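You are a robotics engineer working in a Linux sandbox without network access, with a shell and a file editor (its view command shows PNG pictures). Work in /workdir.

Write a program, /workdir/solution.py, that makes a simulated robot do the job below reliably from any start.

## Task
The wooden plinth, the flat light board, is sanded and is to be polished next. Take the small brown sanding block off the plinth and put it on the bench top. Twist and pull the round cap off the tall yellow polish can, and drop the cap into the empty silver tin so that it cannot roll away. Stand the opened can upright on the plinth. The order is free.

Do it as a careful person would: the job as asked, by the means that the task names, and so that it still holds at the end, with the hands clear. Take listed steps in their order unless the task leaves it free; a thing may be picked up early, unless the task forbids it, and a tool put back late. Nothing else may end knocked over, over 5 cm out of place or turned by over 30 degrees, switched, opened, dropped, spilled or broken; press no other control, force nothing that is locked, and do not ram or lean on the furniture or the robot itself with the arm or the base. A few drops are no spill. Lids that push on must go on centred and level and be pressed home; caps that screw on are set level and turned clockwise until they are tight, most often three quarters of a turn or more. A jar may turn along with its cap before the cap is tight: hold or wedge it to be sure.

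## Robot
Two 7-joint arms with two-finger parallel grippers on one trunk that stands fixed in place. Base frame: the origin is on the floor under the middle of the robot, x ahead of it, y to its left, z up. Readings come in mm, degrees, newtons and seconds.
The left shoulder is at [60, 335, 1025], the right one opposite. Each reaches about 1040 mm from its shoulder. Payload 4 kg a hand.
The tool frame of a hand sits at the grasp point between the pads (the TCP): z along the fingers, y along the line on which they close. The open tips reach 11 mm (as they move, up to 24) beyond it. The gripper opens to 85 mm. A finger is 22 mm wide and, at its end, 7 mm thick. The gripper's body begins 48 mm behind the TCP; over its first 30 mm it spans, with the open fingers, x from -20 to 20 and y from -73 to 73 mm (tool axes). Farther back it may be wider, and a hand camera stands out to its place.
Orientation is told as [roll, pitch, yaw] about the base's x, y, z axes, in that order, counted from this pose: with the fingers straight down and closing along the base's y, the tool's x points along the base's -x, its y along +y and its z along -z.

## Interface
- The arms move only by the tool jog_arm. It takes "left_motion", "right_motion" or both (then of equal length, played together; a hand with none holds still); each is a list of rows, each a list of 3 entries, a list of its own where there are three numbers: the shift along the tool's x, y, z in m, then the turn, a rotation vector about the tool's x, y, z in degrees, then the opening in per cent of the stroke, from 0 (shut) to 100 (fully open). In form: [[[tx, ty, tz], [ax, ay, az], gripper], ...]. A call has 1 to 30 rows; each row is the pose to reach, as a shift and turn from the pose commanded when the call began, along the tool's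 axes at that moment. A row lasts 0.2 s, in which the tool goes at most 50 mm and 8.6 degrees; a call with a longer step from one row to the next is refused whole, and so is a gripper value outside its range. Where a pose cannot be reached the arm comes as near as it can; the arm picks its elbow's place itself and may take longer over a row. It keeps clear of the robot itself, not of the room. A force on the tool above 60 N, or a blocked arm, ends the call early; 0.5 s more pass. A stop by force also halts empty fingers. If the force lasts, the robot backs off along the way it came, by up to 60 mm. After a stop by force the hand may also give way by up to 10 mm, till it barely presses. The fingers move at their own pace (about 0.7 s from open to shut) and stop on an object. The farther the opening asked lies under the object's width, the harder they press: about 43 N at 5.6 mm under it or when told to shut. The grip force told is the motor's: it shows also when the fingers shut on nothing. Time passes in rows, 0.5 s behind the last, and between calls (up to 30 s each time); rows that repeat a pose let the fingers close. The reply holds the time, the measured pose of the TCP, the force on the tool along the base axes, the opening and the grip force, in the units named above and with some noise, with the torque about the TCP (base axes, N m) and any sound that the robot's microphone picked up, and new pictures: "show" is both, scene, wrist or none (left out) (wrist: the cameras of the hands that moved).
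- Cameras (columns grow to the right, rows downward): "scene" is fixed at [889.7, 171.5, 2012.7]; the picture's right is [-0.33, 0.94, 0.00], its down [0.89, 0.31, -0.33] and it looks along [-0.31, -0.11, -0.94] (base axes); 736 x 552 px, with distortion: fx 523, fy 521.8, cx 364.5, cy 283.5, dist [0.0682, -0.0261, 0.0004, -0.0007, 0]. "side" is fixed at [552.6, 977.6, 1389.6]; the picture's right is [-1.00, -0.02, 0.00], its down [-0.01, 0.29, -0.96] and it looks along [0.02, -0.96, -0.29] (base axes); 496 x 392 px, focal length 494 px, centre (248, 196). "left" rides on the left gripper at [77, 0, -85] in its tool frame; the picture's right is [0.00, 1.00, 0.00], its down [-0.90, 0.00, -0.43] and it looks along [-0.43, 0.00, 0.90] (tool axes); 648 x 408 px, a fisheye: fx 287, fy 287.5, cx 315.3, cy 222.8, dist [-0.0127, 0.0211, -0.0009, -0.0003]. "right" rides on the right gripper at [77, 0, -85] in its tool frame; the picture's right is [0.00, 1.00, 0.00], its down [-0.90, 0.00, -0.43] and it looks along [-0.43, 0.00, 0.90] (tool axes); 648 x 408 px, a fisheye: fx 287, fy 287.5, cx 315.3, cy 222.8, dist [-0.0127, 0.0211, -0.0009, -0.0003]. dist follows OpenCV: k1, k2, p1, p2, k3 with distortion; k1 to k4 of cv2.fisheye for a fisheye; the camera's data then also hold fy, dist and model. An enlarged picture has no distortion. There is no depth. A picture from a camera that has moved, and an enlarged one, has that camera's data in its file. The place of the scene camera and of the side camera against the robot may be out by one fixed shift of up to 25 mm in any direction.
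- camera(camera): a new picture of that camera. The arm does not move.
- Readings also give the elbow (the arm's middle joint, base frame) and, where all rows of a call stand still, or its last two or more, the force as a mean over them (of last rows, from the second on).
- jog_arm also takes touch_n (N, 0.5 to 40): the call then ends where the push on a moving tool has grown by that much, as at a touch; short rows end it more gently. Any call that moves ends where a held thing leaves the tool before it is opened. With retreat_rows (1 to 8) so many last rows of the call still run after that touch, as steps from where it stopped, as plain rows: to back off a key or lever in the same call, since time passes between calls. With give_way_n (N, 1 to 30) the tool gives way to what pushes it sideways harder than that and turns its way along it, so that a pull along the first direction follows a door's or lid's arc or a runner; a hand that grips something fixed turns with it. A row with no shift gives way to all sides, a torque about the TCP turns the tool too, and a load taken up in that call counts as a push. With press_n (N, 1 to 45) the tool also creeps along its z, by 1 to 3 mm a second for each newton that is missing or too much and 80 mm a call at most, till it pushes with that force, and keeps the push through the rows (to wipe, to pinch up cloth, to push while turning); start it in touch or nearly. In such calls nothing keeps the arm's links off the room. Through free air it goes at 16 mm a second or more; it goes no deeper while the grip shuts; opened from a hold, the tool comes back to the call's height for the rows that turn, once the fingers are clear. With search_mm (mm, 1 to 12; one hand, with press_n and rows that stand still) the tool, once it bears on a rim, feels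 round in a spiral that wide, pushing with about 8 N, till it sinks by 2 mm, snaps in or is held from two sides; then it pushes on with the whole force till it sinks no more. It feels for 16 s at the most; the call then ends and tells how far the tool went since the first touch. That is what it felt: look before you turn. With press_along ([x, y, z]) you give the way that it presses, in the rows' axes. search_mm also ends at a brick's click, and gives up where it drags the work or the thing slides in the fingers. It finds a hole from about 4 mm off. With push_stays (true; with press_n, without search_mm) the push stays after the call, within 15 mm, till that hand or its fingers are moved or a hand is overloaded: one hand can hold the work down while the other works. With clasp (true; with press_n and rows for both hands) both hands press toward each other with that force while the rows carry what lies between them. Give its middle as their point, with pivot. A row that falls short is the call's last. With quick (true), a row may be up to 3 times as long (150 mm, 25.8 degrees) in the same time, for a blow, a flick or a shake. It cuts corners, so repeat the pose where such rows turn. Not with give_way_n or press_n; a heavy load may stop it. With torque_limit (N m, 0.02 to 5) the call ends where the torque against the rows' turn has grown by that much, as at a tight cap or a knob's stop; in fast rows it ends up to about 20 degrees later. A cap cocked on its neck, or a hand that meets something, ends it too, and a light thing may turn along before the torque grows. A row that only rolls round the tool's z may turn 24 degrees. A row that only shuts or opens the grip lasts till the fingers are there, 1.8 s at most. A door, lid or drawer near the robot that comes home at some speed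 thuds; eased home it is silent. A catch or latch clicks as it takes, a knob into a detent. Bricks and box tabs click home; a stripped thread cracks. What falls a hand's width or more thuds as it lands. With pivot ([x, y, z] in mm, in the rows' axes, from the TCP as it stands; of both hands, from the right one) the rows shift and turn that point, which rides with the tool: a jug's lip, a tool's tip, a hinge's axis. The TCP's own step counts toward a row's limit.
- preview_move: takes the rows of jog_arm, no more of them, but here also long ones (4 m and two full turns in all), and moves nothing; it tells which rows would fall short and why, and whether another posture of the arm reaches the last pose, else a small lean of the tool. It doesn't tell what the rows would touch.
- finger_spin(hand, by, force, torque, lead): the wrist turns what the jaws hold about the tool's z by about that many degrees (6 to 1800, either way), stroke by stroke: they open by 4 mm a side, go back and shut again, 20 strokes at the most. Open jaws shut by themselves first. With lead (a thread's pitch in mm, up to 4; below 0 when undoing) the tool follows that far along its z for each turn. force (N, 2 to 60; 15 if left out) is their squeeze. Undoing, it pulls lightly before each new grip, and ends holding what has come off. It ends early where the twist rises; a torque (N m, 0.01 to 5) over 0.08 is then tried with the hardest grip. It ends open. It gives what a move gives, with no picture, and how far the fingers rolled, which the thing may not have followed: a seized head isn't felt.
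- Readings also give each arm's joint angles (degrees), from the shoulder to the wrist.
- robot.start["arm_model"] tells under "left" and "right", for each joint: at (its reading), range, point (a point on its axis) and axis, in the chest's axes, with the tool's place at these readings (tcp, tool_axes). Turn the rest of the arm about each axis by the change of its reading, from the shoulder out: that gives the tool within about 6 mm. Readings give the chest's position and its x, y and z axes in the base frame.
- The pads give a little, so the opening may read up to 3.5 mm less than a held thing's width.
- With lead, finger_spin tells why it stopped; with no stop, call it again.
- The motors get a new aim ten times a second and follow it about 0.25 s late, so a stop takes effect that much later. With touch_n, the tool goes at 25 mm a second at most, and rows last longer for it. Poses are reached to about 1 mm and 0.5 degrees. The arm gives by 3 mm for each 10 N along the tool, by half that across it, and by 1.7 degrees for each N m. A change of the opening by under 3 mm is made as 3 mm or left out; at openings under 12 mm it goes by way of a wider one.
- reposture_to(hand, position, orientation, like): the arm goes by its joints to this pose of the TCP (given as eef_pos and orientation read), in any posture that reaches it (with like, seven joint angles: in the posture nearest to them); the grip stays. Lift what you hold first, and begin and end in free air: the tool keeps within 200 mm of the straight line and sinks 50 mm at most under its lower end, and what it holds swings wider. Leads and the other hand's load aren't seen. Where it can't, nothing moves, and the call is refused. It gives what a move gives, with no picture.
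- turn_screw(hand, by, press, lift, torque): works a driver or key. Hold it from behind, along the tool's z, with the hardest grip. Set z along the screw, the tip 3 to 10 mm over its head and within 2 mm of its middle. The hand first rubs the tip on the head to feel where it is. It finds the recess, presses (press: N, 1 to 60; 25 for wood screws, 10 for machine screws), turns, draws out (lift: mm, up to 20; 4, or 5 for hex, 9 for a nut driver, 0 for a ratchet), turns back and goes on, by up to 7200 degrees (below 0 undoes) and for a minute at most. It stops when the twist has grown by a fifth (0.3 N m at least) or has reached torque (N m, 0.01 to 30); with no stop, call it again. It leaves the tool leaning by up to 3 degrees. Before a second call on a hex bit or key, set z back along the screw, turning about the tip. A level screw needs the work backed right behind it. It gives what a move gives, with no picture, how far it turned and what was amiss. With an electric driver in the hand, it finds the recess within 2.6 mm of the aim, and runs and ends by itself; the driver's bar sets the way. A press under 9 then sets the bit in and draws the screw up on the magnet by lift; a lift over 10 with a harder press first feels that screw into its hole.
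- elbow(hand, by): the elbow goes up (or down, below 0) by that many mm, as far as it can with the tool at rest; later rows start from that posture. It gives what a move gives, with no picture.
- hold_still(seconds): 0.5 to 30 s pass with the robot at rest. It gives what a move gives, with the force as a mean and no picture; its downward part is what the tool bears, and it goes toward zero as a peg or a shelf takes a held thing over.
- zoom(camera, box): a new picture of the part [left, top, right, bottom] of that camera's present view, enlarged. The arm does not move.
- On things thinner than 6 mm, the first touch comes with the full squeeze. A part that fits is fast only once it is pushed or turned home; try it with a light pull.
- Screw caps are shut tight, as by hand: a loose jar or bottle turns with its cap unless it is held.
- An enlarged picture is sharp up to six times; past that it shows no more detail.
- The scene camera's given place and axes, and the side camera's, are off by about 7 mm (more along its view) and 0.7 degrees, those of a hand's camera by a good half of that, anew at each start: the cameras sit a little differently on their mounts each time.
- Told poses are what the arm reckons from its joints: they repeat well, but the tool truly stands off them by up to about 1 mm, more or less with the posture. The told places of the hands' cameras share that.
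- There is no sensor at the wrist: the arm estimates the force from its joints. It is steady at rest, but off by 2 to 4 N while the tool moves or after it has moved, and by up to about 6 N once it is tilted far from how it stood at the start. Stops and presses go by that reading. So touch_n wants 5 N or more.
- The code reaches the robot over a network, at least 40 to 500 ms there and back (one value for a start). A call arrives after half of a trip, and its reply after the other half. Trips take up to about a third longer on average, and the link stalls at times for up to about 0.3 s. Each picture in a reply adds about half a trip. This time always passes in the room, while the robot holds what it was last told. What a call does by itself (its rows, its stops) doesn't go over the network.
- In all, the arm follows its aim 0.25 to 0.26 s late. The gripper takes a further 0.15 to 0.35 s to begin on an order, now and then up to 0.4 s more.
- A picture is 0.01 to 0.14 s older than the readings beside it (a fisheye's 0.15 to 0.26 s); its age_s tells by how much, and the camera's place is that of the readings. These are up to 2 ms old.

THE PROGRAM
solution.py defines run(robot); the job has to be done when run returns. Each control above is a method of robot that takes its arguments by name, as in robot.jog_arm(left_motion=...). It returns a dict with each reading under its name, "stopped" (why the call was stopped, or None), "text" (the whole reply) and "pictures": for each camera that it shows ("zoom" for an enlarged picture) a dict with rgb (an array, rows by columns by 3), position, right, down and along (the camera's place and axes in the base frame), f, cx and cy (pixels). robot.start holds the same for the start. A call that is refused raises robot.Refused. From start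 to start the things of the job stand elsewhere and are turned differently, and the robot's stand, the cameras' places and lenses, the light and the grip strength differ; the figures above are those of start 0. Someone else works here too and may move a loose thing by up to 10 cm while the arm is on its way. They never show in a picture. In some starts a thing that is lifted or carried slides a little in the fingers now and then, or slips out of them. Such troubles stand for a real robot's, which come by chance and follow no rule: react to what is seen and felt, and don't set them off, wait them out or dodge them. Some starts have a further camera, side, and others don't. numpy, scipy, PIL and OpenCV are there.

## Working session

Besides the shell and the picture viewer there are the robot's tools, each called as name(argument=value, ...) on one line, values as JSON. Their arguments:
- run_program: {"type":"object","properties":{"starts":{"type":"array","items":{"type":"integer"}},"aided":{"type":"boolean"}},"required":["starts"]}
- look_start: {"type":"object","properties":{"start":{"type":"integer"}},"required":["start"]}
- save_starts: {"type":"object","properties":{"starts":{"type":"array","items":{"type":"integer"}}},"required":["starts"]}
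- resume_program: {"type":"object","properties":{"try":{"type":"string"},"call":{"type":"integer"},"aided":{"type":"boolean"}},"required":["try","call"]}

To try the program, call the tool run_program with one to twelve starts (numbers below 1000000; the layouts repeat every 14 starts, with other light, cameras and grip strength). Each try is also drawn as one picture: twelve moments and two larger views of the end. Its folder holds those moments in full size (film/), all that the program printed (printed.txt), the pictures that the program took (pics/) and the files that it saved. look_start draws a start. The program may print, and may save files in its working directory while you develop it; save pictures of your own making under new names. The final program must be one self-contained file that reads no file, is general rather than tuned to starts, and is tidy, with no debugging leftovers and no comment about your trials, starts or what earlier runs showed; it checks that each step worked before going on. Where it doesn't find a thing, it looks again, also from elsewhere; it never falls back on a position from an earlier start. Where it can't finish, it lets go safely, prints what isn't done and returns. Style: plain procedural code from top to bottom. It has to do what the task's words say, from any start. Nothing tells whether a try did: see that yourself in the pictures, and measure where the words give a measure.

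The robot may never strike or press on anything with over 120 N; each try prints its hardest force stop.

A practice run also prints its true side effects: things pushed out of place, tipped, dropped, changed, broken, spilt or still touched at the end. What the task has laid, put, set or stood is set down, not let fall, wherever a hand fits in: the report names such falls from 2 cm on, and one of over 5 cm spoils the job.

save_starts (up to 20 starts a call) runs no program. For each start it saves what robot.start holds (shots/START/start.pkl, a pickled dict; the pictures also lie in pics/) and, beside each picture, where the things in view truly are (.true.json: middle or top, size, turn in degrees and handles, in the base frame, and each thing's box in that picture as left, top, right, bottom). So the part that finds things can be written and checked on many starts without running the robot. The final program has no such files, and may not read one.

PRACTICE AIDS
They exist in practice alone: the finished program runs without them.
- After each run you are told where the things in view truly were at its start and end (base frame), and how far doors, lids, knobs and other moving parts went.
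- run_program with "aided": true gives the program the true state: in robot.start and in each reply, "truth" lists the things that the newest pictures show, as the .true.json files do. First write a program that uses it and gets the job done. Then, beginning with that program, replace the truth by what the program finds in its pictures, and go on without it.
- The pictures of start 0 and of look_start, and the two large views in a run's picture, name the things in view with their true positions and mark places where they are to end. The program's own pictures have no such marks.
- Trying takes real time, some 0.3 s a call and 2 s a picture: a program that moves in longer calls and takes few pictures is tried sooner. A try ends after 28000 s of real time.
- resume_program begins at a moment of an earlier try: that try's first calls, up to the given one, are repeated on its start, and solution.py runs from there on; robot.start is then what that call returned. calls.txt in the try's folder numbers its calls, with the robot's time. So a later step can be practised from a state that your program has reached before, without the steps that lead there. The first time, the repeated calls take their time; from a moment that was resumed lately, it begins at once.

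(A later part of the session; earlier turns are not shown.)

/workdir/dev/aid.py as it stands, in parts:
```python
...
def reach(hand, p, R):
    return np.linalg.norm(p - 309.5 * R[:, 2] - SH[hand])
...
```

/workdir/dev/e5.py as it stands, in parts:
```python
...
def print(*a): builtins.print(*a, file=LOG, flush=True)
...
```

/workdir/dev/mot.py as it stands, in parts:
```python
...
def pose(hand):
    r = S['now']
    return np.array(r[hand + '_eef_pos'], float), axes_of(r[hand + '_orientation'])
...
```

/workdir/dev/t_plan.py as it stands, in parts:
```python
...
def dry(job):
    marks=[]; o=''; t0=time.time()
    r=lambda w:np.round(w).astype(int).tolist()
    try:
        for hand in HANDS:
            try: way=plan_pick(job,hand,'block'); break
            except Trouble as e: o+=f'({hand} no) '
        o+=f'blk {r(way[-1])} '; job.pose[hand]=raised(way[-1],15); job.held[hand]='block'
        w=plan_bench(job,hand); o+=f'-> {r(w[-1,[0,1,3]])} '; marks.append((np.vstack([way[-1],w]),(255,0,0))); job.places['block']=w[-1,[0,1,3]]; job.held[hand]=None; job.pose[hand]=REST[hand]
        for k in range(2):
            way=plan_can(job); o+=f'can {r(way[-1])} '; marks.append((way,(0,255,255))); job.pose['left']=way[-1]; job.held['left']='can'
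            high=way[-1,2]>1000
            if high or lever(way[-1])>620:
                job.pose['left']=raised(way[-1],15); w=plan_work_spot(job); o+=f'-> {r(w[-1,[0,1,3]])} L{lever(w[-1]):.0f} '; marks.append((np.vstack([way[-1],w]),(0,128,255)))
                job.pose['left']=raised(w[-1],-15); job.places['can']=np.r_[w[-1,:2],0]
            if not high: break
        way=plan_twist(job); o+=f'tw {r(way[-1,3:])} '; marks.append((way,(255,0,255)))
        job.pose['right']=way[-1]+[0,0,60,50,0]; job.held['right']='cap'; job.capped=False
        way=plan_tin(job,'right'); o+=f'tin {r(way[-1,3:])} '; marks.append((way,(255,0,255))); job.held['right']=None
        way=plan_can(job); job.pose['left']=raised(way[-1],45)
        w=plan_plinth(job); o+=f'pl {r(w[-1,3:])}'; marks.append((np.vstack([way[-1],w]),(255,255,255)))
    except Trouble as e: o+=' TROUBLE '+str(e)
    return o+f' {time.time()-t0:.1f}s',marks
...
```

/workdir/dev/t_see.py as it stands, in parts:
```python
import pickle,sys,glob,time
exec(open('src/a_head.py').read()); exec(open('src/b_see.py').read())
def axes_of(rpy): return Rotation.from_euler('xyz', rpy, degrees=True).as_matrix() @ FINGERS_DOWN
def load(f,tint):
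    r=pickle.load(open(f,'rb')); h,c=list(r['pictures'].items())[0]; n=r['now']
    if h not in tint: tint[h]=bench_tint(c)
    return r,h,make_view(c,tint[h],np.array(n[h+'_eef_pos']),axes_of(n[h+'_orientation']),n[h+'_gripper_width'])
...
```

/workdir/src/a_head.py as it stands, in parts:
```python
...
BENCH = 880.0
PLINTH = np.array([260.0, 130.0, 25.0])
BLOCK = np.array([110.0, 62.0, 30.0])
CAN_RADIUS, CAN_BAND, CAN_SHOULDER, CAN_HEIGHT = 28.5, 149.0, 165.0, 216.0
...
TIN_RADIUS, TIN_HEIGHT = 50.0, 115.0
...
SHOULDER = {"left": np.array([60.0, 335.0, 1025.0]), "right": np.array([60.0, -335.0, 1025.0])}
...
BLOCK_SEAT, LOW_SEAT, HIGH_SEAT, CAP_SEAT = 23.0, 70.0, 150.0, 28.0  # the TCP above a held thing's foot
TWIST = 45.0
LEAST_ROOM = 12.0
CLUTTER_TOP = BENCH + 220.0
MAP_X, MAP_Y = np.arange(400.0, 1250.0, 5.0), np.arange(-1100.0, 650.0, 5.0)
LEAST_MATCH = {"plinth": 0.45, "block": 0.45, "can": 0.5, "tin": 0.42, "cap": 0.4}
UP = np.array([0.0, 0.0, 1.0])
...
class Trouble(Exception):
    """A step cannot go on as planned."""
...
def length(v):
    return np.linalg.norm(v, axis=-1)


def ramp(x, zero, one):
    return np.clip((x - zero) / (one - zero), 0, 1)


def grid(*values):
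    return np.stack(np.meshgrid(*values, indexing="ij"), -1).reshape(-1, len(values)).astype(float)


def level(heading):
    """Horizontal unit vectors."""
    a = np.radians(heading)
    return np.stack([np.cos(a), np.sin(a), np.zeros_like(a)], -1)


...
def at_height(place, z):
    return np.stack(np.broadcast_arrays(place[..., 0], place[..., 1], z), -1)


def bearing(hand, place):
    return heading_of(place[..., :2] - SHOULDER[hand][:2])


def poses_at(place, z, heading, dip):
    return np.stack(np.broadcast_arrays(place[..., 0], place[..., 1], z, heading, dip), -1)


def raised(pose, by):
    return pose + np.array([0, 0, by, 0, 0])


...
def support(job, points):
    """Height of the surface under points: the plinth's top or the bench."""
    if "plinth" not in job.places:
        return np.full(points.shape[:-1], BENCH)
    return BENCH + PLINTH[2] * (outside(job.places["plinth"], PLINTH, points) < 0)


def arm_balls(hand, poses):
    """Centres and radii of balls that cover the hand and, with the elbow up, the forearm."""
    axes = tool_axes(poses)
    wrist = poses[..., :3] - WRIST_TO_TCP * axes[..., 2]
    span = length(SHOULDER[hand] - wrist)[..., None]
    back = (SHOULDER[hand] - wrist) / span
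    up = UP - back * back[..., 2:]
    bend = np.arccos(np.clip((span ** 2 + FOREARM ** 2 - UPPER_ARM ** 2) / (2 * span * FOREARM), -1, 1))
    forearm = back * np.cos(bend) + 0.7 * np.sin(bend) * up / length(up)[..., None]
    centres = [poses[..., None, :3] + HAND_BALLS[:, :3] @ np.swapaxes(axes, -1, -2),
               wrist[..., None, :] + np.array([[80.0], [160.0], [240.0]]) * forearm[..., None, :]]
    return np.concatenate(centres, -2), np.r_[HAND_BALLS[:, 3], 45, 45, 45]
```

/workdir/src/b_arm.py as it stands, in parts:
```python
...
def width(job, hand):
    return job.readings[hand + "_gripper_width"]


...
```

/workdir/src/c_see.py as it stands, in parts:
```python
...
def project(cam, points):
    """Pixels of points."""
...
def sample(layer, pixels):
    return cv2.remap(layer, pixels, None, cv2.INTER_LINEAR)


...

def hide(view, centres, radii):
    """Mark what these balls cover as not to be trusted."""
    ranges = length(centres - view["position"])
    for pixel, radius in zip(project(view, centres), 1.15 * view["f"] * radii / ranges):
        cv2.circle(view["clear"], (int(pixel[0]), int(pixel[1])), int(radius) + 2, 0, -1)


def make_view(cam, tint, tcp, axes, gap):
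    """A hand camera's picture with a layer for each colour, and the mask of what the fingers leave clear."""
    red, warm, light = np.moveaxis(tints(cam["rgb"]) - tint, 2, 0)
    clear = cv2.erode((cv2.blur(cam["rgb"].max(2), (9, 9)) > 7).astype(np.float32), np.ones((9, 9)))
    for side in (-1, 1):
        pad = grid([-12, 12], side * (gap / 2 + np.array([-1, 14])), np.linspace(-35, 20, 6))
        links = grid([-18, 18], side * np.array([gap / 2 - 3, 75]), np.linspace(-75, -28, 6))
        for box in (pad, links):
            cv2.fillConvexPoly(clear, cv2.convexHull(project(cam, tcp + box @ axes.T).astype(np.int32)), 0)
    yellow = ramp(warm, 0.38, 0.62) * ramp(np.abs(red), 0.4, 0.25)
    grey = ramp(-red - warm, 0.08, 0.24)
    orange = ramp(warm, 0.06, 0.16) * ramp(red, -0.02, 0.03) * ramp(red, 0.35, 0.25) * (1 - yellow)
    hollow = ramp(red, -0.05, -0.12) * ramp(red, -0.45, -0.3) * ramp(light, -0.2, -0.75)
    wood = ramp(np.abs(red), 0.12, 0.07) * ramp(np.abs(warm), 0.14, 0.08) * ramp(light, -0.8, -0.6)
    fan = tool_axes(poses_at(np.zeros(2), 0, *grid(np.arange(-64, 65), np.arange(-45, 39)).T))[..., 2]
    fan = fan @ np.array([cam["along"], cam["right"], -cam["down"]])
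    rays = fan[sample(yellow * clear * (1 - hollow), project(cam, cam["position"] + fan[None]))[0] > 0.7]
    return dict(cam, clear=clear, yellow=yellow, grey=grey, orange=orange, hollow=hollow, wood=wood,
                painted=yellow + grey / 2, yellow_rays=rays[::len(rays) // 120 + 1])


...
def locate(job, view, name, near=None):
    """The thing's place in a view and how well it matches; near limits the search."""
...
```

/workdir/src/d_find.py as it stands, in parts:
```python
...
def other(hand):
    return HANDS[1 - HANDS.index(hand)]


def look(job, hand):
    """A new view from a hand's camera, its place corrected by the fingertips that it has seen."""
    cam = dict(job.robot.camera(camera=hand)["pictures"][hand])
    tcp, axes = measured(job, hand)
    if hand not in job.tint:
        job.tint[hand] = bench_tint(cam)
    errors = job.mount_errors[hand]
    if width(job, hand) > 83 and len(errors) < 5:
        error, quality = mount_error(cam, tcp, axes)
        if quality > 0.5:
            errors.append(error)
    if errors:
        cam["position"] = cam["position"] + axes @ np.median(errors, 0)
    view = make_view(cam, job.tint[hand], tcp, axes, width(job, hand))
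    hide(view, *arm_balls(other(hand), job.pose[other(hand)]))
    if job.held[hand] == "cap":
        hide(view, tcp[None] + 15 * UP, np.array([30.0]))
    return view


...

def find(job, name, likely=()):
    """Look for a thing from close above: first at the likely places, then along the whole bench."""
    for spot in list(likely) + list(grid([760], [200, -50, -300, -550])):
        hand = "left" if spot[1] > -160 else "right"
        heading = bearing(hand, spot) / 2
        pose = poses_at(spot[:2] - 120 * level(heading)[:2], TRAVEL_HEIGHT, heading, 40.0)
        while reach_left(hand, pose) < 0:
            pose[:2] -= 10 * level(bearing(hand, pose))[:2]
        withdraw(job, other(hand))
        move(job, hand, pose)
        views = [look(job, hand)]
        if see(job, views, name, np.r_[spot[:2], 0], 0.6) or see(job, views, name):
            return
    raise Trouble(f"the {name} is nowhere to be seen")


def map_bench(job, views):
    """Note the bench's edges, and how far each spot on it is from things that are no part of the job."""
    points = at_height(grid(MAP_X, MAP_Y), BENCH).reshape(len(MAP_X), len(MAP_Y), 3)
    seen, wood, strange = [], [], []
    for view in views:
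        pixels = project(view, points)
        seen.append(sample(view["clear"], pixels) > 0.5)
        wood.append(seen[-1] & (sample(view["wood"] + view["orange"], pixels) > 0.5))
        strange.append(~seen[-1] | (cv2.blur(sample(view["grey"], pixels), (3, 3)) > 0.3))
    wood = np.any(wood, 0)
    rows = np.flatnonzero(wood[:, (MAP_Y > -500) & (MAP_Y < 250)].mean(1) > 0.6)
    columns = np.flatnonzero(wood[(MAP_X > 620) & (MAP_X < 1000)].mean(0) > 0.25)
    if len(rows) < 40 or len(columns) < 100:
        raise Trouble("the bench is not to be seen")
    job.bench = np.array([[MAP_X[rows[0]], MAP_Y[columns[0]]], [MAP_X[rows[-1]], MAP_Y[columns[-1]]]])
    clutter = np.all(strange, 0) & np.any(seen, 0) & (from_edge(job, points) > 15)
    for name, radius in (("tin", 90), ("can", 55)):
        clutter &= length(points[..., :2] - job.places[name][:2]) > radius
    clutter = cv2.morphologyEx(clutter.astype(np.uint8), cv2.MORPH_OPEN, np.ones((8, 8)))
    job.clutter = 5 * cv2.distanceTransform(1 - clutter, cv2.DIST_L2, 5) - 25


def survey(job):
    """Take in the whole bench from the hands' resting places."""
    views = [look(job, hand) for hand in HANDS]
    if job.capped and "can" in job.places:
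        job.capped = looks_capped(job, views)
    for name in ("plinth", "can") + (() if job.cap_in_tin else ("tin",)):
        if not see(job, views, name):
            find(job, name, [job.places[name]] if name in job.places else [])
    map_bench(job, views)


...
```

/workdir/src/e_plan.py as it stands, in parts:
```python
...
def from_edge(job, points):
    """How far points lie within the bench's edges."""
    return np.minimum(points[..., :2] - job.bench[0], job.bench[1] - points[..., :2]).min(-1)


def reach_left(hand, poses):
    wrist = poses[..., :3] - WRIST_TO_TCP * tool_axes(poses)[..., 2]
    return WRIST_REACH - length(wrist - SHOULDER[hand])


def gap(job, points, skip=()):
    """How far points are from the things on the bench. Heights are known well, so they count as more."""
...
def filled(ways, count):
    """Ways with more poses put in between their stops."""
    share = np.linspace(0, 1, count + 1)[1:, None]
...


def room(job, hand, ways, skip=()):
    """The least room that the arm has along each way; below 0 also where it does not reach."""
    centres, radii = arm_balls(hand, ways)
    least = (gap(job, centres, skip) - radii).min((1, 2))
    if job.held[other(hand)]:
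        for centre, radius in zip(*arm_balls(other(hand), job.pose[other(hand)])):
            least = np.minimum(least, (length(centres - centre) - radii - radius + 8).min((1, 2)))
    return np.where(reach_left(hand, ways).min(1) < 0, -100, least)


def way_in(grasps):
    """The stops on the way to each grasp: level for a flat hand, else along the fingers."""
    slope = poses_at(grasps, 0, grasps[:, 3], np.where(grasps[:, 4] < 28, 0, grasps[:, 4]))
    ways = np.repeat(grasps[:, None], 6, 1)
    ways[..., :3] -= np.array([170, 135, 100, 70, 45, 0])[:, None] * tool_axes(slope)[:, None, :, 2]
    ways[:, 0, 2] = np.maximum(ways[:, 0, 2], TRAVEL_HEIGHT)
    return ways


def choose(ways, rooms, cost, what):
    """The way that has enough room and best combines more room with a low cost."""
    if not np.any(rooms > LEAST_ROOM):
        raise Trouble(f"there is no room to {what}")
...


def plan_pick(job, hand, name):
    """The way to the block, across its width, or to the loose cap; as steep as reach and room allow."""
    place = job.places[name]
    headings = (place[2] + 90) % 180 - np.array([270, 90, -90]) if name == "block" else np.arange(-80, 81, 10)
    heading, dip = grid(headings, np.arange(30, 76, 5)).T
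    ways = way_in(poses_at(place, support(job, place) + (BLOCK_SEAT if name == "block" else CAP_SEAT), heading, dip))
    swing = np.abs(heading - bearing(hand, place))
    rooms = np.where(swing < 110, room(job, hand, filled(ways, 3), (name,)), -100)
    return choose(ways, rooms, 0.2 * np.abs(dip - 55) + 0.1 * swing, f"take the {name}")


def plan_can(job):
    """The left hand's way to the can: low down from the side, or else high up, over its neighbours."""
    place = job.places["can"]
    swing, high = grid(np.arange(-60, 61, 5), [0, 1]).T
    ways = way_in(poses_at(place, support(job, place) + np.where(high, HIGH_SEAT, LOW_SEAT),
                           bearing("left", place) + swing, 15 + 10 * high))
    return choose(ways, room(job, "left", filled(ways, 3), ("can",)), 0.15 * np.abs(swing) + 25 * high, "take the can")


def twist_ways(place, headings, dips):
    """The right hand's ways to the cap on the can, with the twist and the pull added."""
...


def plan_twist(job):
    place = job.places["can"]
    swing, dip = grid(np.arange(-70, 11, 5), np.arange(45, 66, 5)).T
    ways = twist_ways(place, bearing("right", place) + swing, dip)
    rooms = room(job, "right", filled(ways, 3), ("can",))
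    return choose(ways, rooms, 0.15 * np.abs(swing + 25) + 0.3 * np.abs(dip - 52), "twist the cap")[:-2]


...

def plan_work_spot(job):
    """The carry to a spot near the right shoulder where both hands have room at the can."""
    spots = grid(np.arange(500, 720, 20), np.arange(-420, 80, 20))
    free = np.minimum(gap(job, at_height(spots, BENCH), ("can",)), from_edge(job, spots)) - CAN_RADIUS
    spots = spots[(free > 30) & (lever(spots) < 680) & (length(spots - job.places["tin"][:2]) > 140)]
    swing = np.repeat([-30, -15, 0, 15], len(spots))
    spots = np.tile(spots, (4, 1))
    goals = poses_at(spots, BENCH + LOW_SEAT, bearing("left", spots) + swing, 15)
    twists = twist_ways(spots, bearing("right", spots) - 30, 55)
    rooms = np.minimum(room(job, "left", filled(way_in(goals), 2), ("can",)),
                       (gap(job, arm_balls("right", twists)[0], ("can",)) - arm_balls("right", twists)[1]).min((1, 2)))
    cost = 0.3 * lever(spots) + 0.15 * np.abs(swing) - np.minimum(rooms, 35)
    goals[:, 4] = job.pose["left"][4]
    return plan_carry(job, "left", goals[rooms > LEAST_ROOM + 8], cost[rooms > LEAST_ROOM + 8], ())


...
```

View /workdir/view/a.png

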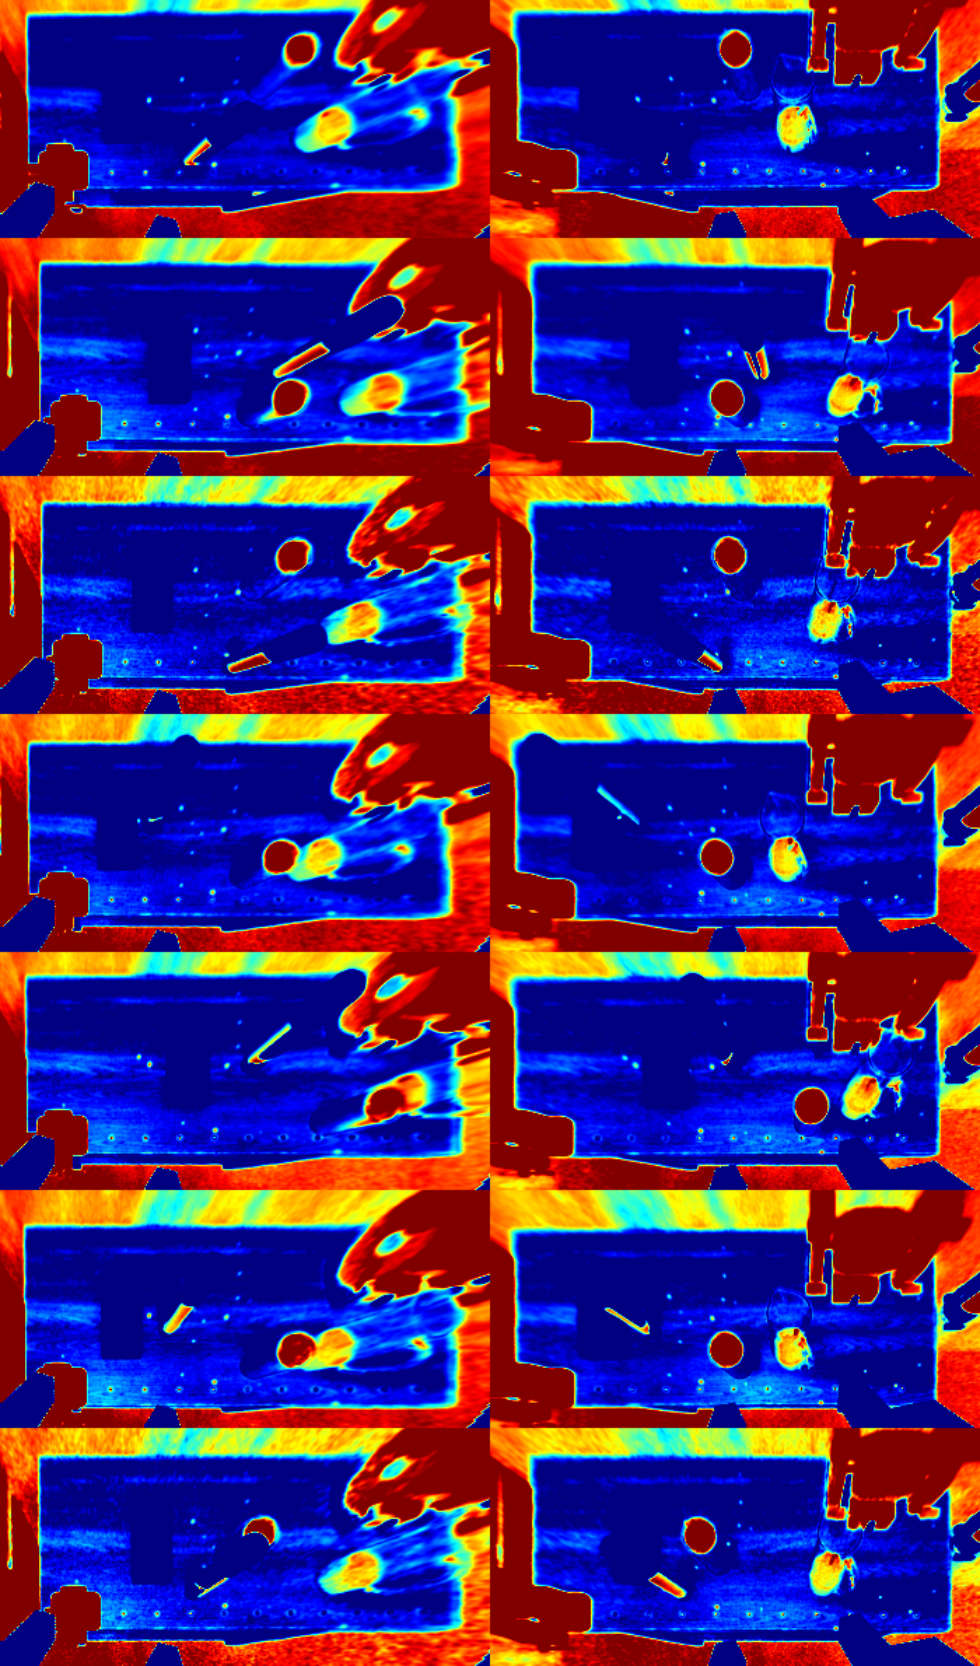

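```bash
cd /workdir && cat dev/e5.py dev/mot.py; ls runs | head -50; grep -h "pop\|blocked" runs/006_start*/printed.txt | cut -c1-260 | head -30
```

```text
import builtins
LOG = open('log.txt', 'w')
def print(*a): builtins.print(*a, file=LOG, flush=True)
def creep(robot, hand, name, offset, R, way, dists):
    k = 0; n = 0
    while k < len(dists) and n < 25:
        n += 1
        c = np.array(W[name]['centre']); p = np.array([c[0], c[1], offset])
        see(move(robot, hand, p - dists[k] * way, R, S.get('grip', 100), show='scene'))
        if np.linalg.norm(c - W[name]['centre']) > 3:
            print('MOVED', name, 'at', dists[k], c, W[name]['centre'], 'tcp dist', np.linalg.norm(pose(hand)[0] - c)); k = min(k, 3)
            move(robot, hand, p - 110 * way, R, S.get('grip', 100)); see(robot.camera(camera='scene'))
        else: k += 1
    return p
def carry(robot, hand, q, R, n=3):
    p0, R0 = pose(hand); w = logrot(R0.T @ R)
    for k in range(1, n + 1):
        see(move(robot, hand, p0 + (q - p0) * k / n, R0 @ rotvec(w * k / n), 0, step=20, show='scene'))
        if S['now'][hand + '_gripper_width'] < 45:
            print('LOST'); robot.hold_still(seconds=3); look(robot, hand); raise SystemError
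def job(robot):
    see(note(robot.start))
    for h in PARK:
        repost(robot, h, *PARK[h])
    look(robot, 'left'); look(robot, 'right')
    b = np.array(W['block']['centre']); hand = 'left'
    az = (W['block']['yaw'] + 90) % 180 - 90
    p = np.array([b[0], b[1], 929.])
    dip = max(d for d in range(25, 55, 5) if reach(hand, p + [40, 0, 40], aim(az, d)) < 705 or d == 25)
    R = aim(az, dip); print('block', hand, dip)
    move(robot, hand, p - 150 * R[:, 2] + [0, 0, 130], R, 100); look(robot, hand)
    p = creep(robot, hand, 'block', 929., R, R[:, 2], [200, 150, 120, 100, 80, 60, 40, 20, 0])
    move(robot, hand, p, R, 0); look(robot, hand)
    carry(robot, hand, p + [0, 0, 20], R, 1)
    q = np.array([W['plinth']['centre'][0] + 30, W['plinth']['centre'][1] + 150, 949.])
    carry(robot, hand, q, R); look(robot, hand)
    lower(robot, hand, 895)
    p, R = pose(hand)
    move(robot, hand, p, R, 100); move(robot, hand, p - 100 * R[:, 2], R, 100); look(robot, hand)
    move(robot, hand, p - 250 * R[:, 2], R, 100)
    park(robot, hand); look(robot, hand)
    c = np.array(W['can']['centre']); p = np.array([c[0], c[1], 948.])
    sc, RL, clear = side_grasp(p); print('can plan', clear)
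    if clear < 5: print('NO ROOM'); return
    move(robot, 'left', p - 150 * flat(RL) + [0, 0, 240], RL, 100); look(robot, 'left')
    p = creep(robot, 'left', 'can', 948., RL, flat(RL), [150, 120, 100, 75, 50, 25, 0])
    move(robot, 'left', p, RL, 0); look(robot, 'left')
    if np.hypot(p[0] - 60, p[1] + 335) > 640:
        best = None
        for x in range(630, 700, 15):
            for y in range(-330, 100, 15):
                q = np.array([x, y, 948.]); t = np.array(W['tin']['centre'])
                sc, R2, clear = side_grasp(q)
                way = min(np.linalg.norm((p + (q - p) * s - t)[:2]) for s in np.linspace(0, 1, 10))
                if clear > 15 and way > 110 and np.linalg.norm((q - t)[:2]) > 130 and (best is None or np.hypot(x - 60, y + 335) < best[0]): best = (np.hypot(x - 60, y + 335), q, R2)
        print('spot', best and best[:2])
        if best:
            carry(robot, 'left', p + [0, 0, 40], RL, 1); carry(robot, 'left', best[1] + [0, 0, 40], best[2]); lower(robot, 'left', 938)
            p, RL = pose('left'); look(robot, 'left')
    c = np.array(W['cap']['centre'])
    pr = np.array([c[0], c[1], 1072.]); az = bearing('right', pr); dip = 50
    R = aim(az - 20, dip)
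    move(robot, 'right', pr - 130 * R[:, 2] + [0, 0, 40], R, 100); look(robot, 'right')
    move(robot, 'right', pr - 70 * R[:, 2], R, 100); look(robot, 'right')
    move(robot, 'right', pr, R, 100, step=15); move(robot, 'right', pr, R, 0); look(robot, 'right')
    see(move(robot, 'right', pr, aim(az + 15, dip), 0, turn=2, show='scene'))
    for i in range(12):
        L, Q = pose('left'); P, U = pose('right')
        lrows = [[(Q.T @ [0, 0, -0.0005 * k * (i < 4)]).tolist(), [0, 0, 0], 0] for k in (1, 2, 3, 4)]
        rrows = [[(U.T @ [0, 0, 0.001 * k]).tolist(), (U.T @ [0, 0, 0.5 * k]).tolist(), 0] for k in (1, 2, 3, 4)]
        r = note(robot.jog_arm(left_motion=lrows, right_motion=rrows)); say('right', 'pull'); say('left', '    ')
        if 'pop' in r['text']: break
    else: return
    move(robot, 'left', p + [0, 0, 4], RL, 0)
    R = pose('right')[1]
    carry(robot, 'right', pr + [0, 0, 60], R, 1); look(robot, 'right'); look(robot, 'left')
    t = np.array(W['tin']['centre']); q = np.array([t[0], t[1], 1012.])
    d2 = max(d for d in range(15, dip + 1, 5) if reach('right', q + [0, 0, 100], aim(bearing('right', q), d)) < 705 or d == 15)
    R = aim(bearing('right', q), d2)
    carry(robot, 'right', q + [0, 0, 120] - 70 * flat(R), R); look(robot, 'right')
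    S['grip'] = 0
    q = creep(robot, 'right', 'tin', 1012., R, -UP, [100, 80, 60, 40, 20, 0]); look(robot, 'right')
    move(robot, 'right', q, R, 82)
    move(robot, 'right', q + [0, 0, 80], R, 82); look(robot, 'right')
    park(robot, 'right'); look(robot, 'right')
    carry(robot, 'left', p + [0, 0, 45], RL, 1); look(robot, 'left')
    g = np.array(W['plinth']['centre']); q = np.array([g[0], g[1], 973.])
    sc, R, clear = side_grasp(q, skip=('can', 'plinth')); print('plinth plan', clear)
    carry(robot, 'left', q + [0, 0, 20], R, 4); look(robot, 'left')
    lower(robot, 'left', 963); look(robot, 'left')
    p, R = pose('left')
    move(robot, 'left', p, R, 100); move(robot, 'left', p - 100 * flat(R), R, 100, step=15); look(robot, 'left')
    park(robot, 'left'); look(robot, 'left')
def run(robot):
    try: job(robot)
    except SystemError:
        for h in PARK:
            p, R = pose(h); move(robot, h, p - 60 * R[:, 2], R, 100); look(robot, h); park(robot, h); look(robot, h)

import pickle
S = {}
def note(r):
    S['now'] = r
    return r
def pose(hand):
    r = S['now']
    return np.array(r[hand + '_eef_pos'], float), axes_of(r[hand + '_orientation'])
def rows_to(hand, targets, grip, step=35.0, turn=7.0):
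    p0, R0 = pose(hand); rows = []; p, R = p0, R0
    for q, Q in targets:
        w = logrot(R.T @ Q)
        n = int(max(1, np.ceil(np.linalg.norm(q - p) / step), np.ceil(np.degrees(np.linalg.norm(w)) / turn)))
        for k in range(1, n + 1):
            rows.append([(R0.T @ (p + (q - p) * k / n - p0) / 1000).tolist(), np.degrees(logrot(R0.T @ R @ rotvec(w * k / n))).tolist(), float(grip)])
        p, R = q, Q
    return rows
def move(robot, hand, p, R, grip, step=35.0, turn=7.0, **kw):
    while True:
        rows = rows_to(hand, [(np.array(p, float), R)], grip, step, turn)
        r = note(robot.jog_arm(**{hand + '_motion': rows[:30]}, **kw))
        if len(rows) <= 30 or r['stopped']: break
    say(hand, 'move', p)
    return r
def say(hand, what, p=None):
    r = S['now']
    print(what, hand, None if p is None else np.round(p, 1), '->', r[hand + '_eef_pos'], r[hand + '_orientation'], 'F', r[hand + '_force'], 'T', r[hand + '_torque'], 'w', r[hand + '_gripper_width'], r[hand + '_gripper_force'], 'q', r[hand + '_joint angles'], 't', r['clock'], r['stopped'])
def repost(robot, hand, p, R, like=None):
    arm = arm_of(robot.start, hand)
    if like is None:
        s = -1 if hand == 'left' else 1
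        az = np.arctan2(p[1] - arm['pt'][1][1], p[0] - 60)
        rest = np.array([s * az, 0.4, 0, 1.4, 0, 0.5, 0])
        q, e = ik(arm, np.array(p, float), R, rest, rest); like = np.degrees(q).tolist()
        print('ik', np.round(like), e)
    r = note(robot.reposture_to(hand=hand, position=[float(v) for v in p], orientation=rpy_of(R), like=like))
    say(hand, 'reposture', p)
    return r
def keep(name, r):
    pickle.dump(r, open(name + '.pkl', 'wb'))
002_start0
003_start0
004_start0
004_start1
004_start2
005_start0
005_start14
005_start17
005_start19
005_start28
005_start3
005_start31
005_start33
005_start42
005_start47
005_start5
005_start56
006_start0
006_start1
006_start10
006_start11
006_start2
006_start3
006_start4
006_start5
006_start6
006_start7
006_start8
006_start9
007_start12
007_start13
007_start14
007_start15
007_start16
007_start18
007_start20
```

```bash
cd /workdir && python3 - <<'E'
import re
def sub(path, old, new):
    s=open(path).read(); assert s.count(old)==1,(path,old,s.count(old)); open(path,'w').write(s.replace(old,new))
def between(path, a, b, new):
    s=open(path).read(); i=s.index(a); j=s.index(b,i) if b else len(s); open(path,'w').write(s[:i]+new+s[j:])

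# views
between('src/c_see.py','def hide(','def make_view','''def without(view, centres, radii):
    """The view with what these balls cover marked as not to be trusted."""
    clear, ranges = view["clear"].copy(), length(centres - view["position"])
    for pixel, radius in zip(project(view, centres), 1.15 * view["f"] * radii / ranges):
        cv2.circle(clear, (int(pixel[0]), int(pixel[1])), int(radius) + 2, 0, -1)
    return dict(view, clear=clear)


def without_drum(view, foot, radius, height):
    return without(view, foot + np.linspace(0, height, 12)[:, None] * UP, radius)


''')
sub('src/c_see.py','''    wood = ramp(np.abs(red), 0.12, 0.07) * ramp(np.abs(warm), 0.14, 0.08) * ramp(light, -0.8, -0.6)
''','')
sub('src/c_see.py','hollow=hollow, wood=wood,','hollow=hollow, light=light,')

between('src/d_find.py','    view = make_view(cam','def find(','''    view = without(make_view(cam, job.tint[hand], tcp, axes, width(job, hand)),
                   *arm_balls(other(hand), job.pose[other(hand)]))
    return without(view, tcp[None] + 15 * UP, 30.0) if job.held[hand] == "cap" else view


def see(job, views, name, near=None, least=0.0):
    """Note the thing's place from the view that shows it best; tells whether any does."""
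    found = []
    for view in views:
        if name == "cap" or name != "can" and job.held["left"] == "can":
            view = without_drum(view, foot_of(job, "can"), CAN_RADIUS + 2, CAN_SHOULDER)
        place, quality = locate(job, view, name, near)
        distance = length(at_height(place, BENCH) - view["position"])
        if quality > max(LEAST_MATCH[name], least) and (name != "block" or distance < 560):
            found.append((quality - distance / 2500, place))
    if found:
        job.places[name] = max(found, key=lambda entry: entry[0])[1]
    return bool(found)


''')
between('src/d_find.py','def map_bench','def survey','''def map_bench(job, views):
    """Note the bench's edges, and how far each spot on it is from things that are no part of the job."""
    points = at_height(grid(MAP_X, MAP_Y), BENCH).reshape(len(MAP_X), len(MAP_Y), 3)
    distances, colours = [], []
    for view in views:
        view = without_drum(view, foot_of(job, "can"), CAN_RADIUS + 4, CAN_HEIGHT)
        view = without_drum(view, foot_of(job, "tin"), TIN_RADIUS + 4, TIN_HEIGHT)
        clear, *colour = np.moveaxis(sample(np.dstack([view["clear"], view["grey"], view["light"]]),
                                            project(view, points)), 2, 0)
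        distances.append(np.where(clear > 0.5, length(points - view["position"]), np.inf))
        colours.append(colour)
    seen = np.isfinite(np.min(distances, 0))
    grey, light = np.where(distances[0] < distances[1], *colours)
    strange = np.ma.array(cv2.blur(grey, (3, 3)) > 0.17, mask=~seen)
    middle = (MAP_Y > -500) & (MAP_Y < 250)
    brightness = np.ma.median(np.ma.array(light, mask=~seen)[:, middle], 1)
    rises = np.flatnonzero((brightness[3:] - brightness[:-3] > 0.25).filled(False) & (MAP_X[3:] < 700))
    rows = np.flatnonzero((strange[:, middle].mean(1) < 0.4).filled(False))
    columns = np.flatnonzero((strange[(MAP_X > 620) & (MAP_X < 1000)].mean(0) < 0.6).filled(False))
    if len(rows) < 40 or len(columns) < 100:
        raise Trouble("the bench is not to be seen")
    front = max(rises[-1:].tolist() + [rows[0]]) + 1  # the top is brighter than the apron under its edge
    job.bench = np.array([[MAP_X[front], MAP_Y[columns[0]]], [MAP_X[rows[-1]], MAP_Y[columns[-1]]]])
    clutter = (strange.filled(False) & (from_edge(job, points) > 10)).astype(np.uint8)
    clutter = cv2.morphologyEx(clutter, cv2.MORPH_OPEN, np.ones((7, 7)))
    job.clutter = 5 * cv2.distanceTransform(1 - clutter, cv2.DIST_L2, 5) - 20


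''')
sub('src/a_head.py','def arm_balls','''def foot_of(job, name):
    """The middle of a thing's underside, where it stands or as the left hand holds the can."""
    if job.held["left"] == name == "can":
        return job.pose["left"][:3] - job.seat * UP
    return at_height(job.places[name], BENCH if name == "plinth" else support(job, job.places[name]))


def arm_balls''')
sub('dev/t_plan.py','pose={h','seat=70,pulls=0,pose={h')
E
python3 dev/t_plan.py | grep start | sed 's/.*open//'
```

```text
 [0.65, 0.62] [  575. -1040.  1200.   540.] [888.0, -320.0]
 [0.57, 0.65] [ 525. -995. 1145.  500.] [838.0, -370.0]
 [0.67, 0.65] [ 520. -995. 1145.  490.] [838.0, -370.0]
 [0.68, 0.7] [ 525. -945. 1145.  535.] [838.0, -320.0]
 [0.57, 0.65] [  525. -1040.  1150.   545.] [838.0, -320.0]
 [0.62, 0.66] [ 480. -940. 1100.  550.] [788.0, -320.0]
 [0.63, 0.62] [  525. -1070.  1140.   500.] [838.0, -370.0]
```

View /workdir/view/a.png

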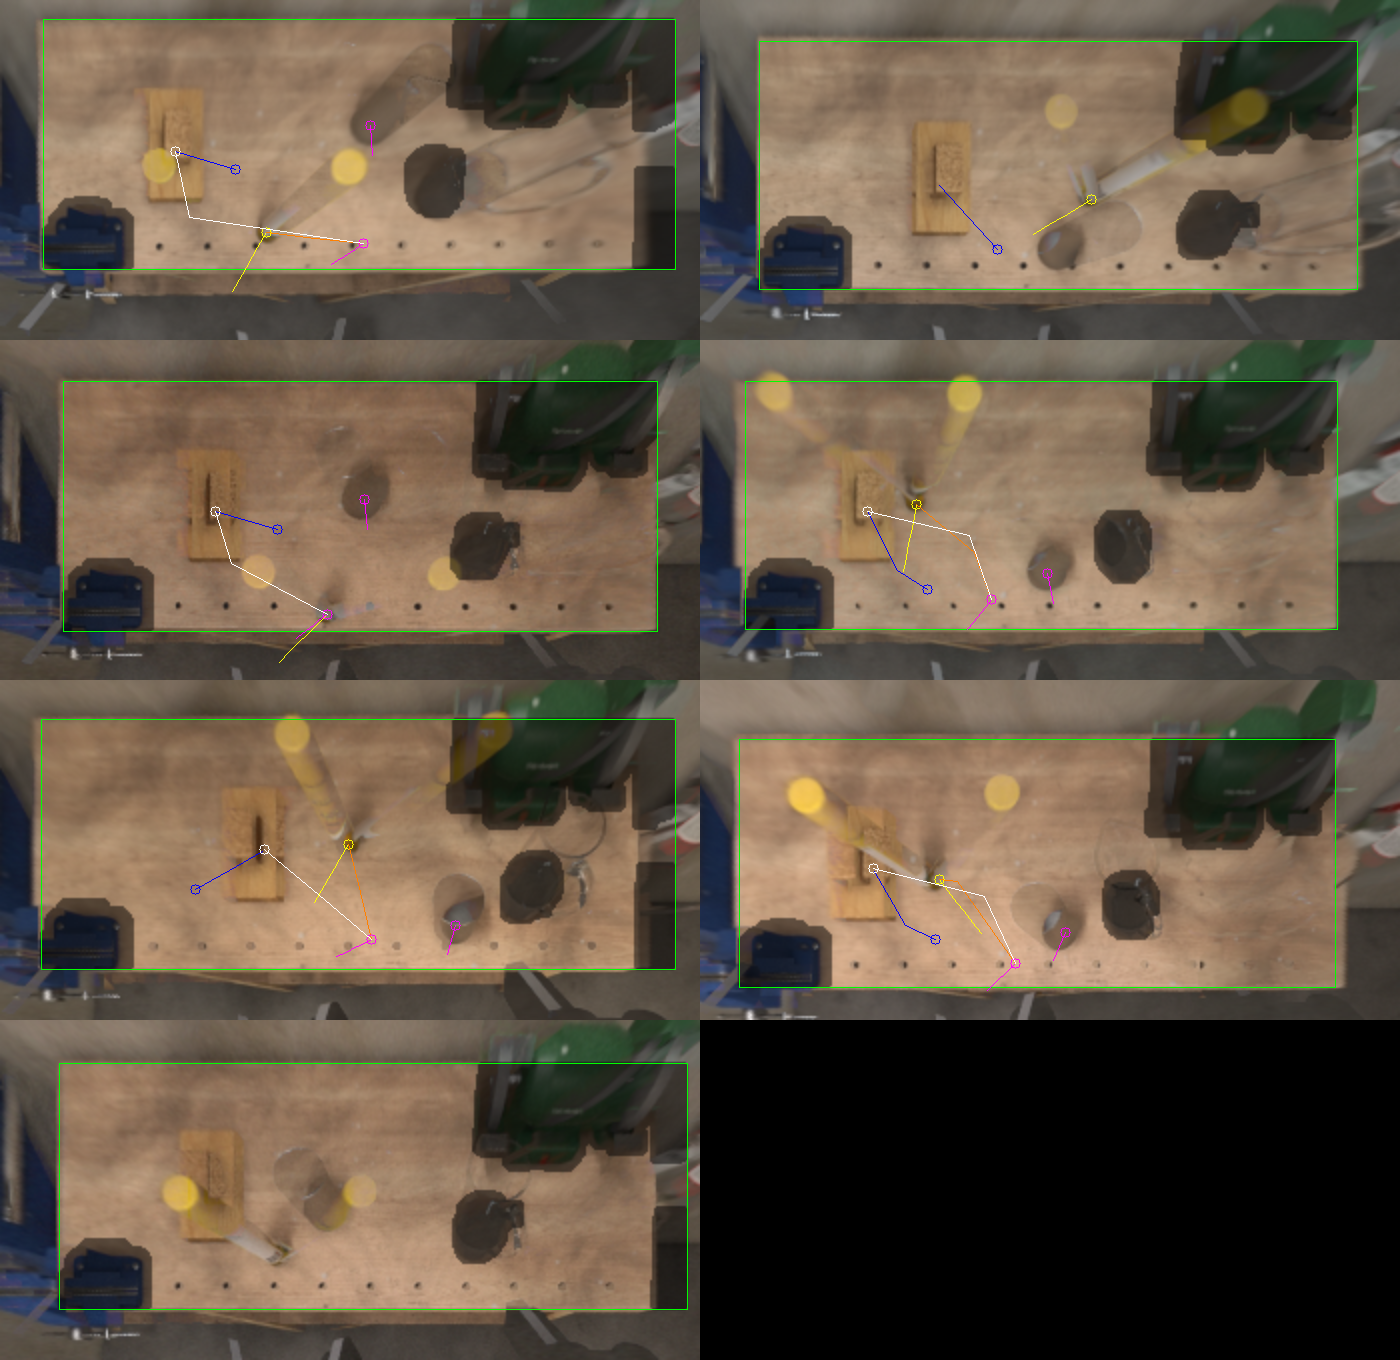

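```bash
cd /workdir && python3 dev/t_plan.py | grep -v "^start"; python3 - <<'E'
import pickle
for s in (20,13):
    d=pickle.load(open(f'runs/007_start{s}/survey.pkl','rb')); print({k:(t.get('centre'),t.get('yaw'),t.get('turn')) for k,t in d['truth'].items() if 'block' in k or 'plinth' in k})
E
```

```text
     blk [870, 212, 928, 0, 55] -> [825, 60, -20] can [669, -16, 950, -30, 15] -> [640, -260, -46] L585 tw [-58, 55] tin [4, 40] pl [6, 15] 0.4s
     blk [785, 50, 928, 0, 55] -> [625, -95, -20] can [751, -328, 1030, -59, 25]  TROUBLE there is no room to carry the can 0.2s
     blk [820, 110, 928, 0, 55] -> [775, -45, -20] can [564, -168, 950, -45, 15] tw [-52, 55] tin [5, 50] pl [-6, 15] 0.2s
     blk [820, 231, 928, 0, 55] -> [625, 80, 0] can [838, 109, 950, -11, 15] -> [600, -80, -38] L597 tw [-40, 55] tin [11, 55] pl [12, 15] 0.2s
     blk [820, -6, 928, 0, 50] -> [725, 160, 0] can [839, -221, 950, -31, 15] -> [600, -280, -49] L543 tw [-64, 55] tin [-15, 55] pl [-24, 15] 0.5s
     blk [770, 214, 928, 0, 55] -> [600, 60, 0] can [750, 51, 950, 38, 15] -> [540, -140, -45] L518 tw [-48, 55] tin [-23, 55] pl [6, 15] 0.3s
     blk [820, 105, 928, 0, 55]  TROUBLE there is no room to carry the block 0.1s
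{'small sanding block': ([820.0, 105.0, 920.0], 180.0, None), 'wooden plinth': ([820.0, 105.0, 892.0], 180.0, None)}
{'small sanding block': ([785.0, 50.0, 920.0], -180.0, None), 'wooden plinth': ([785.0, 50.0, 892.0], -180.0, None)}
```

```bash
cd /workdir && cat > dev/ed.py <<'E'
def sub(path, old, new):
    s=open(path).read(); assert s.count(old)==1,(path,old,s.count(old)); open(path,'w').write(s.replace(old,new))
def between(path, a, b, new):
    s=open(path).read(); i=s.index(a); j=s.index(b,i) if b else len(s); open(path,'w').write(s[:i]+new+s[j:])
E
python3 - <<'E'
import sys; sys.path.insert(0,'dev')
from ed import *
P='src/e_plan.py'
between(P,'def room(','def way_in','''def room(job, hand, ways, skip=()):
    """The least room that the arm has along each way; below 0 also where it does not reach."""
    centres, radii = arm_balls(hand, ways)
    least = (gap(job, centres, skip) - radii).min((1, 2))
    if job.held[hand] == "cap":
        least = np.minimum(least, gap(job, ways[..., :3], skip).min(1) - CAN_RADIUS)
    if job.held[other(hand)]:
        for centre, radius in zip(*arm_balls(other(hand), job.pose[other(hand)])):
            least = np.minimum(least, (length(centres - centre) - radii - radius + 8).min((1, 2)))
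    return np.where(reach_left(hand, ways).min(1) < 0, -100, least)


def floor_room(job, name, poses, skip=()):
    """How far the held thing, stood on the bench at each pose, is from its neighbours and the bench's edges."""
    points = at_height(poses, BENCH)[..., None, :]
    if name == "block":
        points = points + np.array([[-28], [0], [28]]) * level(poses[..., 3:4])
    radius = BLOCK[1] / 2 + 4 if name == "block" else CAN_RADIUS
    return np.minimum(gap(job, points, skip + (name,)), from_edge(job, points)).min(-1) - radius


''')
between(P,'def plan_can(job)','    """The left hand','def plan_can(job, hand, name):\n')
sub(P,'''    place = job.places["can"]
    swing, high = grid(np.arange(-60, 61, 5), [0, 1]).T
    ways = way_in(poses_at(place, support(job, place) + np.where(high, HIGH_SEAT, LOW_SEAT),
                           bearing("left", place) + swing, 15 + 10 * high))
    return choose(ways, room(job, "left", filled(ways, 3), ("can",)), 0.15 * np.abs(swing) + 25 * high, "take the can")
''','''    place = job.places[name]
    swing, high = grid(np.arange(-60, 61, 5), [0, 1]).T
    ways = way_in(poses_at(place, support(job, place) + np.where(high, HIGH_SEAT, LOW_SEAT),
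                           bearing(hand, place) + swing, 15 + 10 * high))
    return choose(ways, room(job, hand, filled(ways, 3), (name,)), 0.15 * np.abs(swing) + 35 * high, "take the can")
''')
between(P,'def plan_twist(job)',None,'''def plan_twist(job, hand, name):
    place = job.places[name]
    swing, dip = grid(np.arange(-70, 11, 5), np.arange(45, 66, 5)).T
    ways = twist_ways(place, bearing(hand, place) + swing, dip)
    rooms = room(job, hand, filled(ways, 3), (name,))
    return choose(ways, rooms, 0.15 * np.abs(swing + 25) + 0.3 * np.abs(dip - 52), "twist the cap")[:-2]


def plan_tin(job, hand, name):
    """The way that brings the held cap over the tin's mouth, with the tin in view till the last stop."""
    place, now = job.places[name], job.pose[hand]
    swing, dip = grid(np.arange(-60, 61, 10), np.arange(now[4], 24, -5)).T
    heading = bearing(hand, place) + swing
    ways = np.repeat(poses_at(place, DROP_HEIGHT, heading, dip)[:, None], 5, 1)
    ways[..., 2] += [120, 80, 50, 35, 35]
    ways[..., :3] -= np.array([110, 90, 70, 48, 0])[:, None] * level(heading)[:, None]
    whole = np.concatenate([np.tile(now, (len(ways), 1, 1)), ways, raised(ways[:, -1:], -35)], 1)
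    rooms = room(job, hand, filled(whole, 5)[:, 1:], (name,))
    return choose(ways, rooms, 0.1 * np.abs(swing) + 0.4 * (now[4] - dip), "bring the cap to the tin")


def plan_carry(job, hand, goals, rooms, cost, skip=()):
    """The stops that take the held thing, at the hand's present height, to one of the goals.

    The best goals are tried straight and by detours. The block and the can count as if they had slid
    down to the bench.
    """
    now, name = job.pose[hand], job.held[hand]
    detours = np.pad(grid(*[np.arange(-200, 201, 50)] * 2), ((0, 0), (0, 3)))
    cost = np.where(rooms > LEAST_ROOM, cost - np.minimum(rooms, 35), np.inf)
    rated = []
    for index in np.argsort(cost)[:min(np.isfinite(cost).sum(), 200)]:
        goal = poses_at(goals[index], now[2], *goals[index, 3:])
        ways = np.stack(np.broadcast_arrays(now, (now + goal) / 2 + detours, goal), 1)
        path = filled(ways, 8)[:, 1:]
        least = room(job, hand, path, (name,))
        if name != "cap":
            loads = floor_room(job, name, np.concatenate([np.tile(now, (len(path), 1, 1)), path], 1), skip)
            least = np.minimum(least, loads[:, 1:].min(1) + np.maximum(LEAST_ROOM + 1 - loads[:, 0], 0))
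        travel = length(np.diff(ways[..., :2], axis=1)).sum(1)
        merit = np.where(least > LEAST_ROOM, np.minimum(least, 35) - 0.1 * travel - cost[index], -np.inf)
        if np.isfinite(merit.max()):
            rated.append((merit.max(), ways[merit.argmax(), 1:]))
        if len(rated) == 12:
            break
    if not rated:
        raise Trouble(f"there is no room to carry the {name}")
    return max(rated, key=lambda entry: entry[0])[1]


def lever(place):
    """The right arm pulls the harder, the nearer to its shoulder the can stands."""
    return length(place[..., :2] - SHOULDER["right"][:2])


def plan_bench(job, hand):
    """The carry to a free spot on the bench, well away from its ends and from where the can has to go."""
    now, name = job.pose[hand], job.held[hand]
    spots = grid(np.arange(500, 1050, 15), np.arange(job.bench[1, 1] - 260, job.bench[0, 1] + 260, -20))
    spots = spots[length(spots - now[:2]) < 400]
    goals = np.concatenate([poses_at(spots, BENCH + BLOCK_SEAT, now[3] + turn, now[4]) for turn in (0, -25, 25, -50)])
    goals = goals[floor_room(job, name, goals) > LEAST_ROOM]
    rooms = np.minimum(floor_room(job, name, goals), room(job, hand, way_in(goals), (name,)))
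    lane = np.linspace(job.places["can"][:2], job.places["plinth"][:2], 12)
    off_lane = length(goals[:, None, :2] - lane).min(1)
    cost = 0.1 * np.abs(goals[:, 3] - now[3]) + 0.05 * length(goals[:, :2] - now[:2])
    cost -= 0.15 * np.minimum(off_lane, 200) + 0.2 * np.minimum(lever(goals), 800)
    return plan_carry(job, hand, goals, rooms, cost, ("plinth",))


def plan_work_spot(job, most):
    """The carry to a spot where both hands have room at the can and the right arm's lever is not over most."""
    spots = grid(np.arange(500, 760, 15), np.arange(-420, 80, 20), [-30, -15, 0, 15])
    goals = poses_at(spots, BENCH + LOW_SEAT, bearing("left", spots) + spots[:, 2], 15)
    goals = goals[(floor_room(job, "can", goals) > 25) & (length(spots[:, :2] - job.places["tin"][:2]) > 135)]
    centres, radii = arm_balls("right", twist_ways(goals, bearing("right", goals) - 30, 55))
    rooms = np.minimum(room(job, "left", filled(way_in(goals), 2), ("can",)),
                       (gap(job, centres, ("can",)) - radii).min((1, 2)))
    rooms = np.minimum(rooms, floor_room(job, "can", goals)) - 6
    cost = 0.15 * np.abs(goals[:, 3] - bearing("left", goals)) + 0.05 * length(goals[:, :2] - job.places["plinth"][:2])
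    cost += 0.6 * np.maximum(lever(goals) - most, 0) + 0.05 * lever(goals)
    goals[:, 4] = job.pose["left"][4]
    return plan_carry(job, "left", goals, rooms, cost)


def plan_plinth(job):
    """The carry to the plinth's middle."""
    place, swing = job.places["plinth"], np.arange(-45, 46, 5)
    goals = poses_at(place, BENCH + PLINTH[2] + job.seat, bearing("left", place) + swing, job.pose["left"][4])
    rooms = room(job, "left", filled(way_in(goals), 2), ("can",))
    return plan_carry(job, "left", goals, rooms, 0.15 * np.abs(swing), ("plinth",))
''')
sub('src/a_head.py','TWIST = 45.0\n','DROP_HEIGHT = BENCH + TIN_HEIGHT + 22.0\nTWIST = 45.0\n')
T='dev/t_plan.py'
s=open(T).read().replace("plan_can(job)","plan_can(job,'left','can')").replace("plan_twist(job)","plan_twist(job,'right','can')").replace("plan_tin(job,'right')","plan_tin(job,'right','tin')").replace("plan_work_spot(job)","plan_work_spot(job,590)").replace(">620",">650")
open(T,'w').write(s)
E
python3 dev/t_plan.py | grep -v "^start"
```

```text
     blk [870, 212, 928, 0, 55] -> [845, 60, -25] can [669, -16, 950, -30, 15] -> [650, -240, -44] L598 tw [-56, 55] tin [-6, 40] pl [21, 15] 0.5s
     blk [785, 50, 928, 0, 55] -> [875, 220, 0] can [751, -328, 1030, -59, 25] -> [605, -100, -39] L594 can [605, -100, 950, -39, 15] tw [-47, 50] tin [9, 50] pl [-21, 15] 0.4s
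     blk [820, 110, 928, 0, 55] -> [800, -50, -25] can [564, -168, 950, -45, 15] tw [-52, 55] tin [35, 55] pl [-6, 15] 0.2s
     blk [820, 231, 928, 0, 55] -> [710, 75, 0] can [838, 109, 950, -16, 15] -> [605, -80, -37] L602 tw [-40, 55] tin [11, 55] pl [12, 15] 0.3s
     blk [820, -6, 928, 0, 50] -> [740, 165, 0] can [839, -221, 950, -31, 15] -> [635, -200, -43] L591 tw [-57, 50] tin [25, 50] pl [-24, 15] 0.4s
     blk [770, 214, 928, 0, 55] -> [590, 70, 0] can [750, 51, 950, 33, 15] -> [590, -100, -39] L580 tw [-46, 55] tin [7, 55] pl [6, 15] 0.4s
     blk [820, 105, 928, 0, 55] -> [815, 240, 25] can [663, -43, 950, -32, 15] -> [605, -120, -40] L586 tw [-48, 50] tin [33, 50] pl [-11, 15] 0.4s
```

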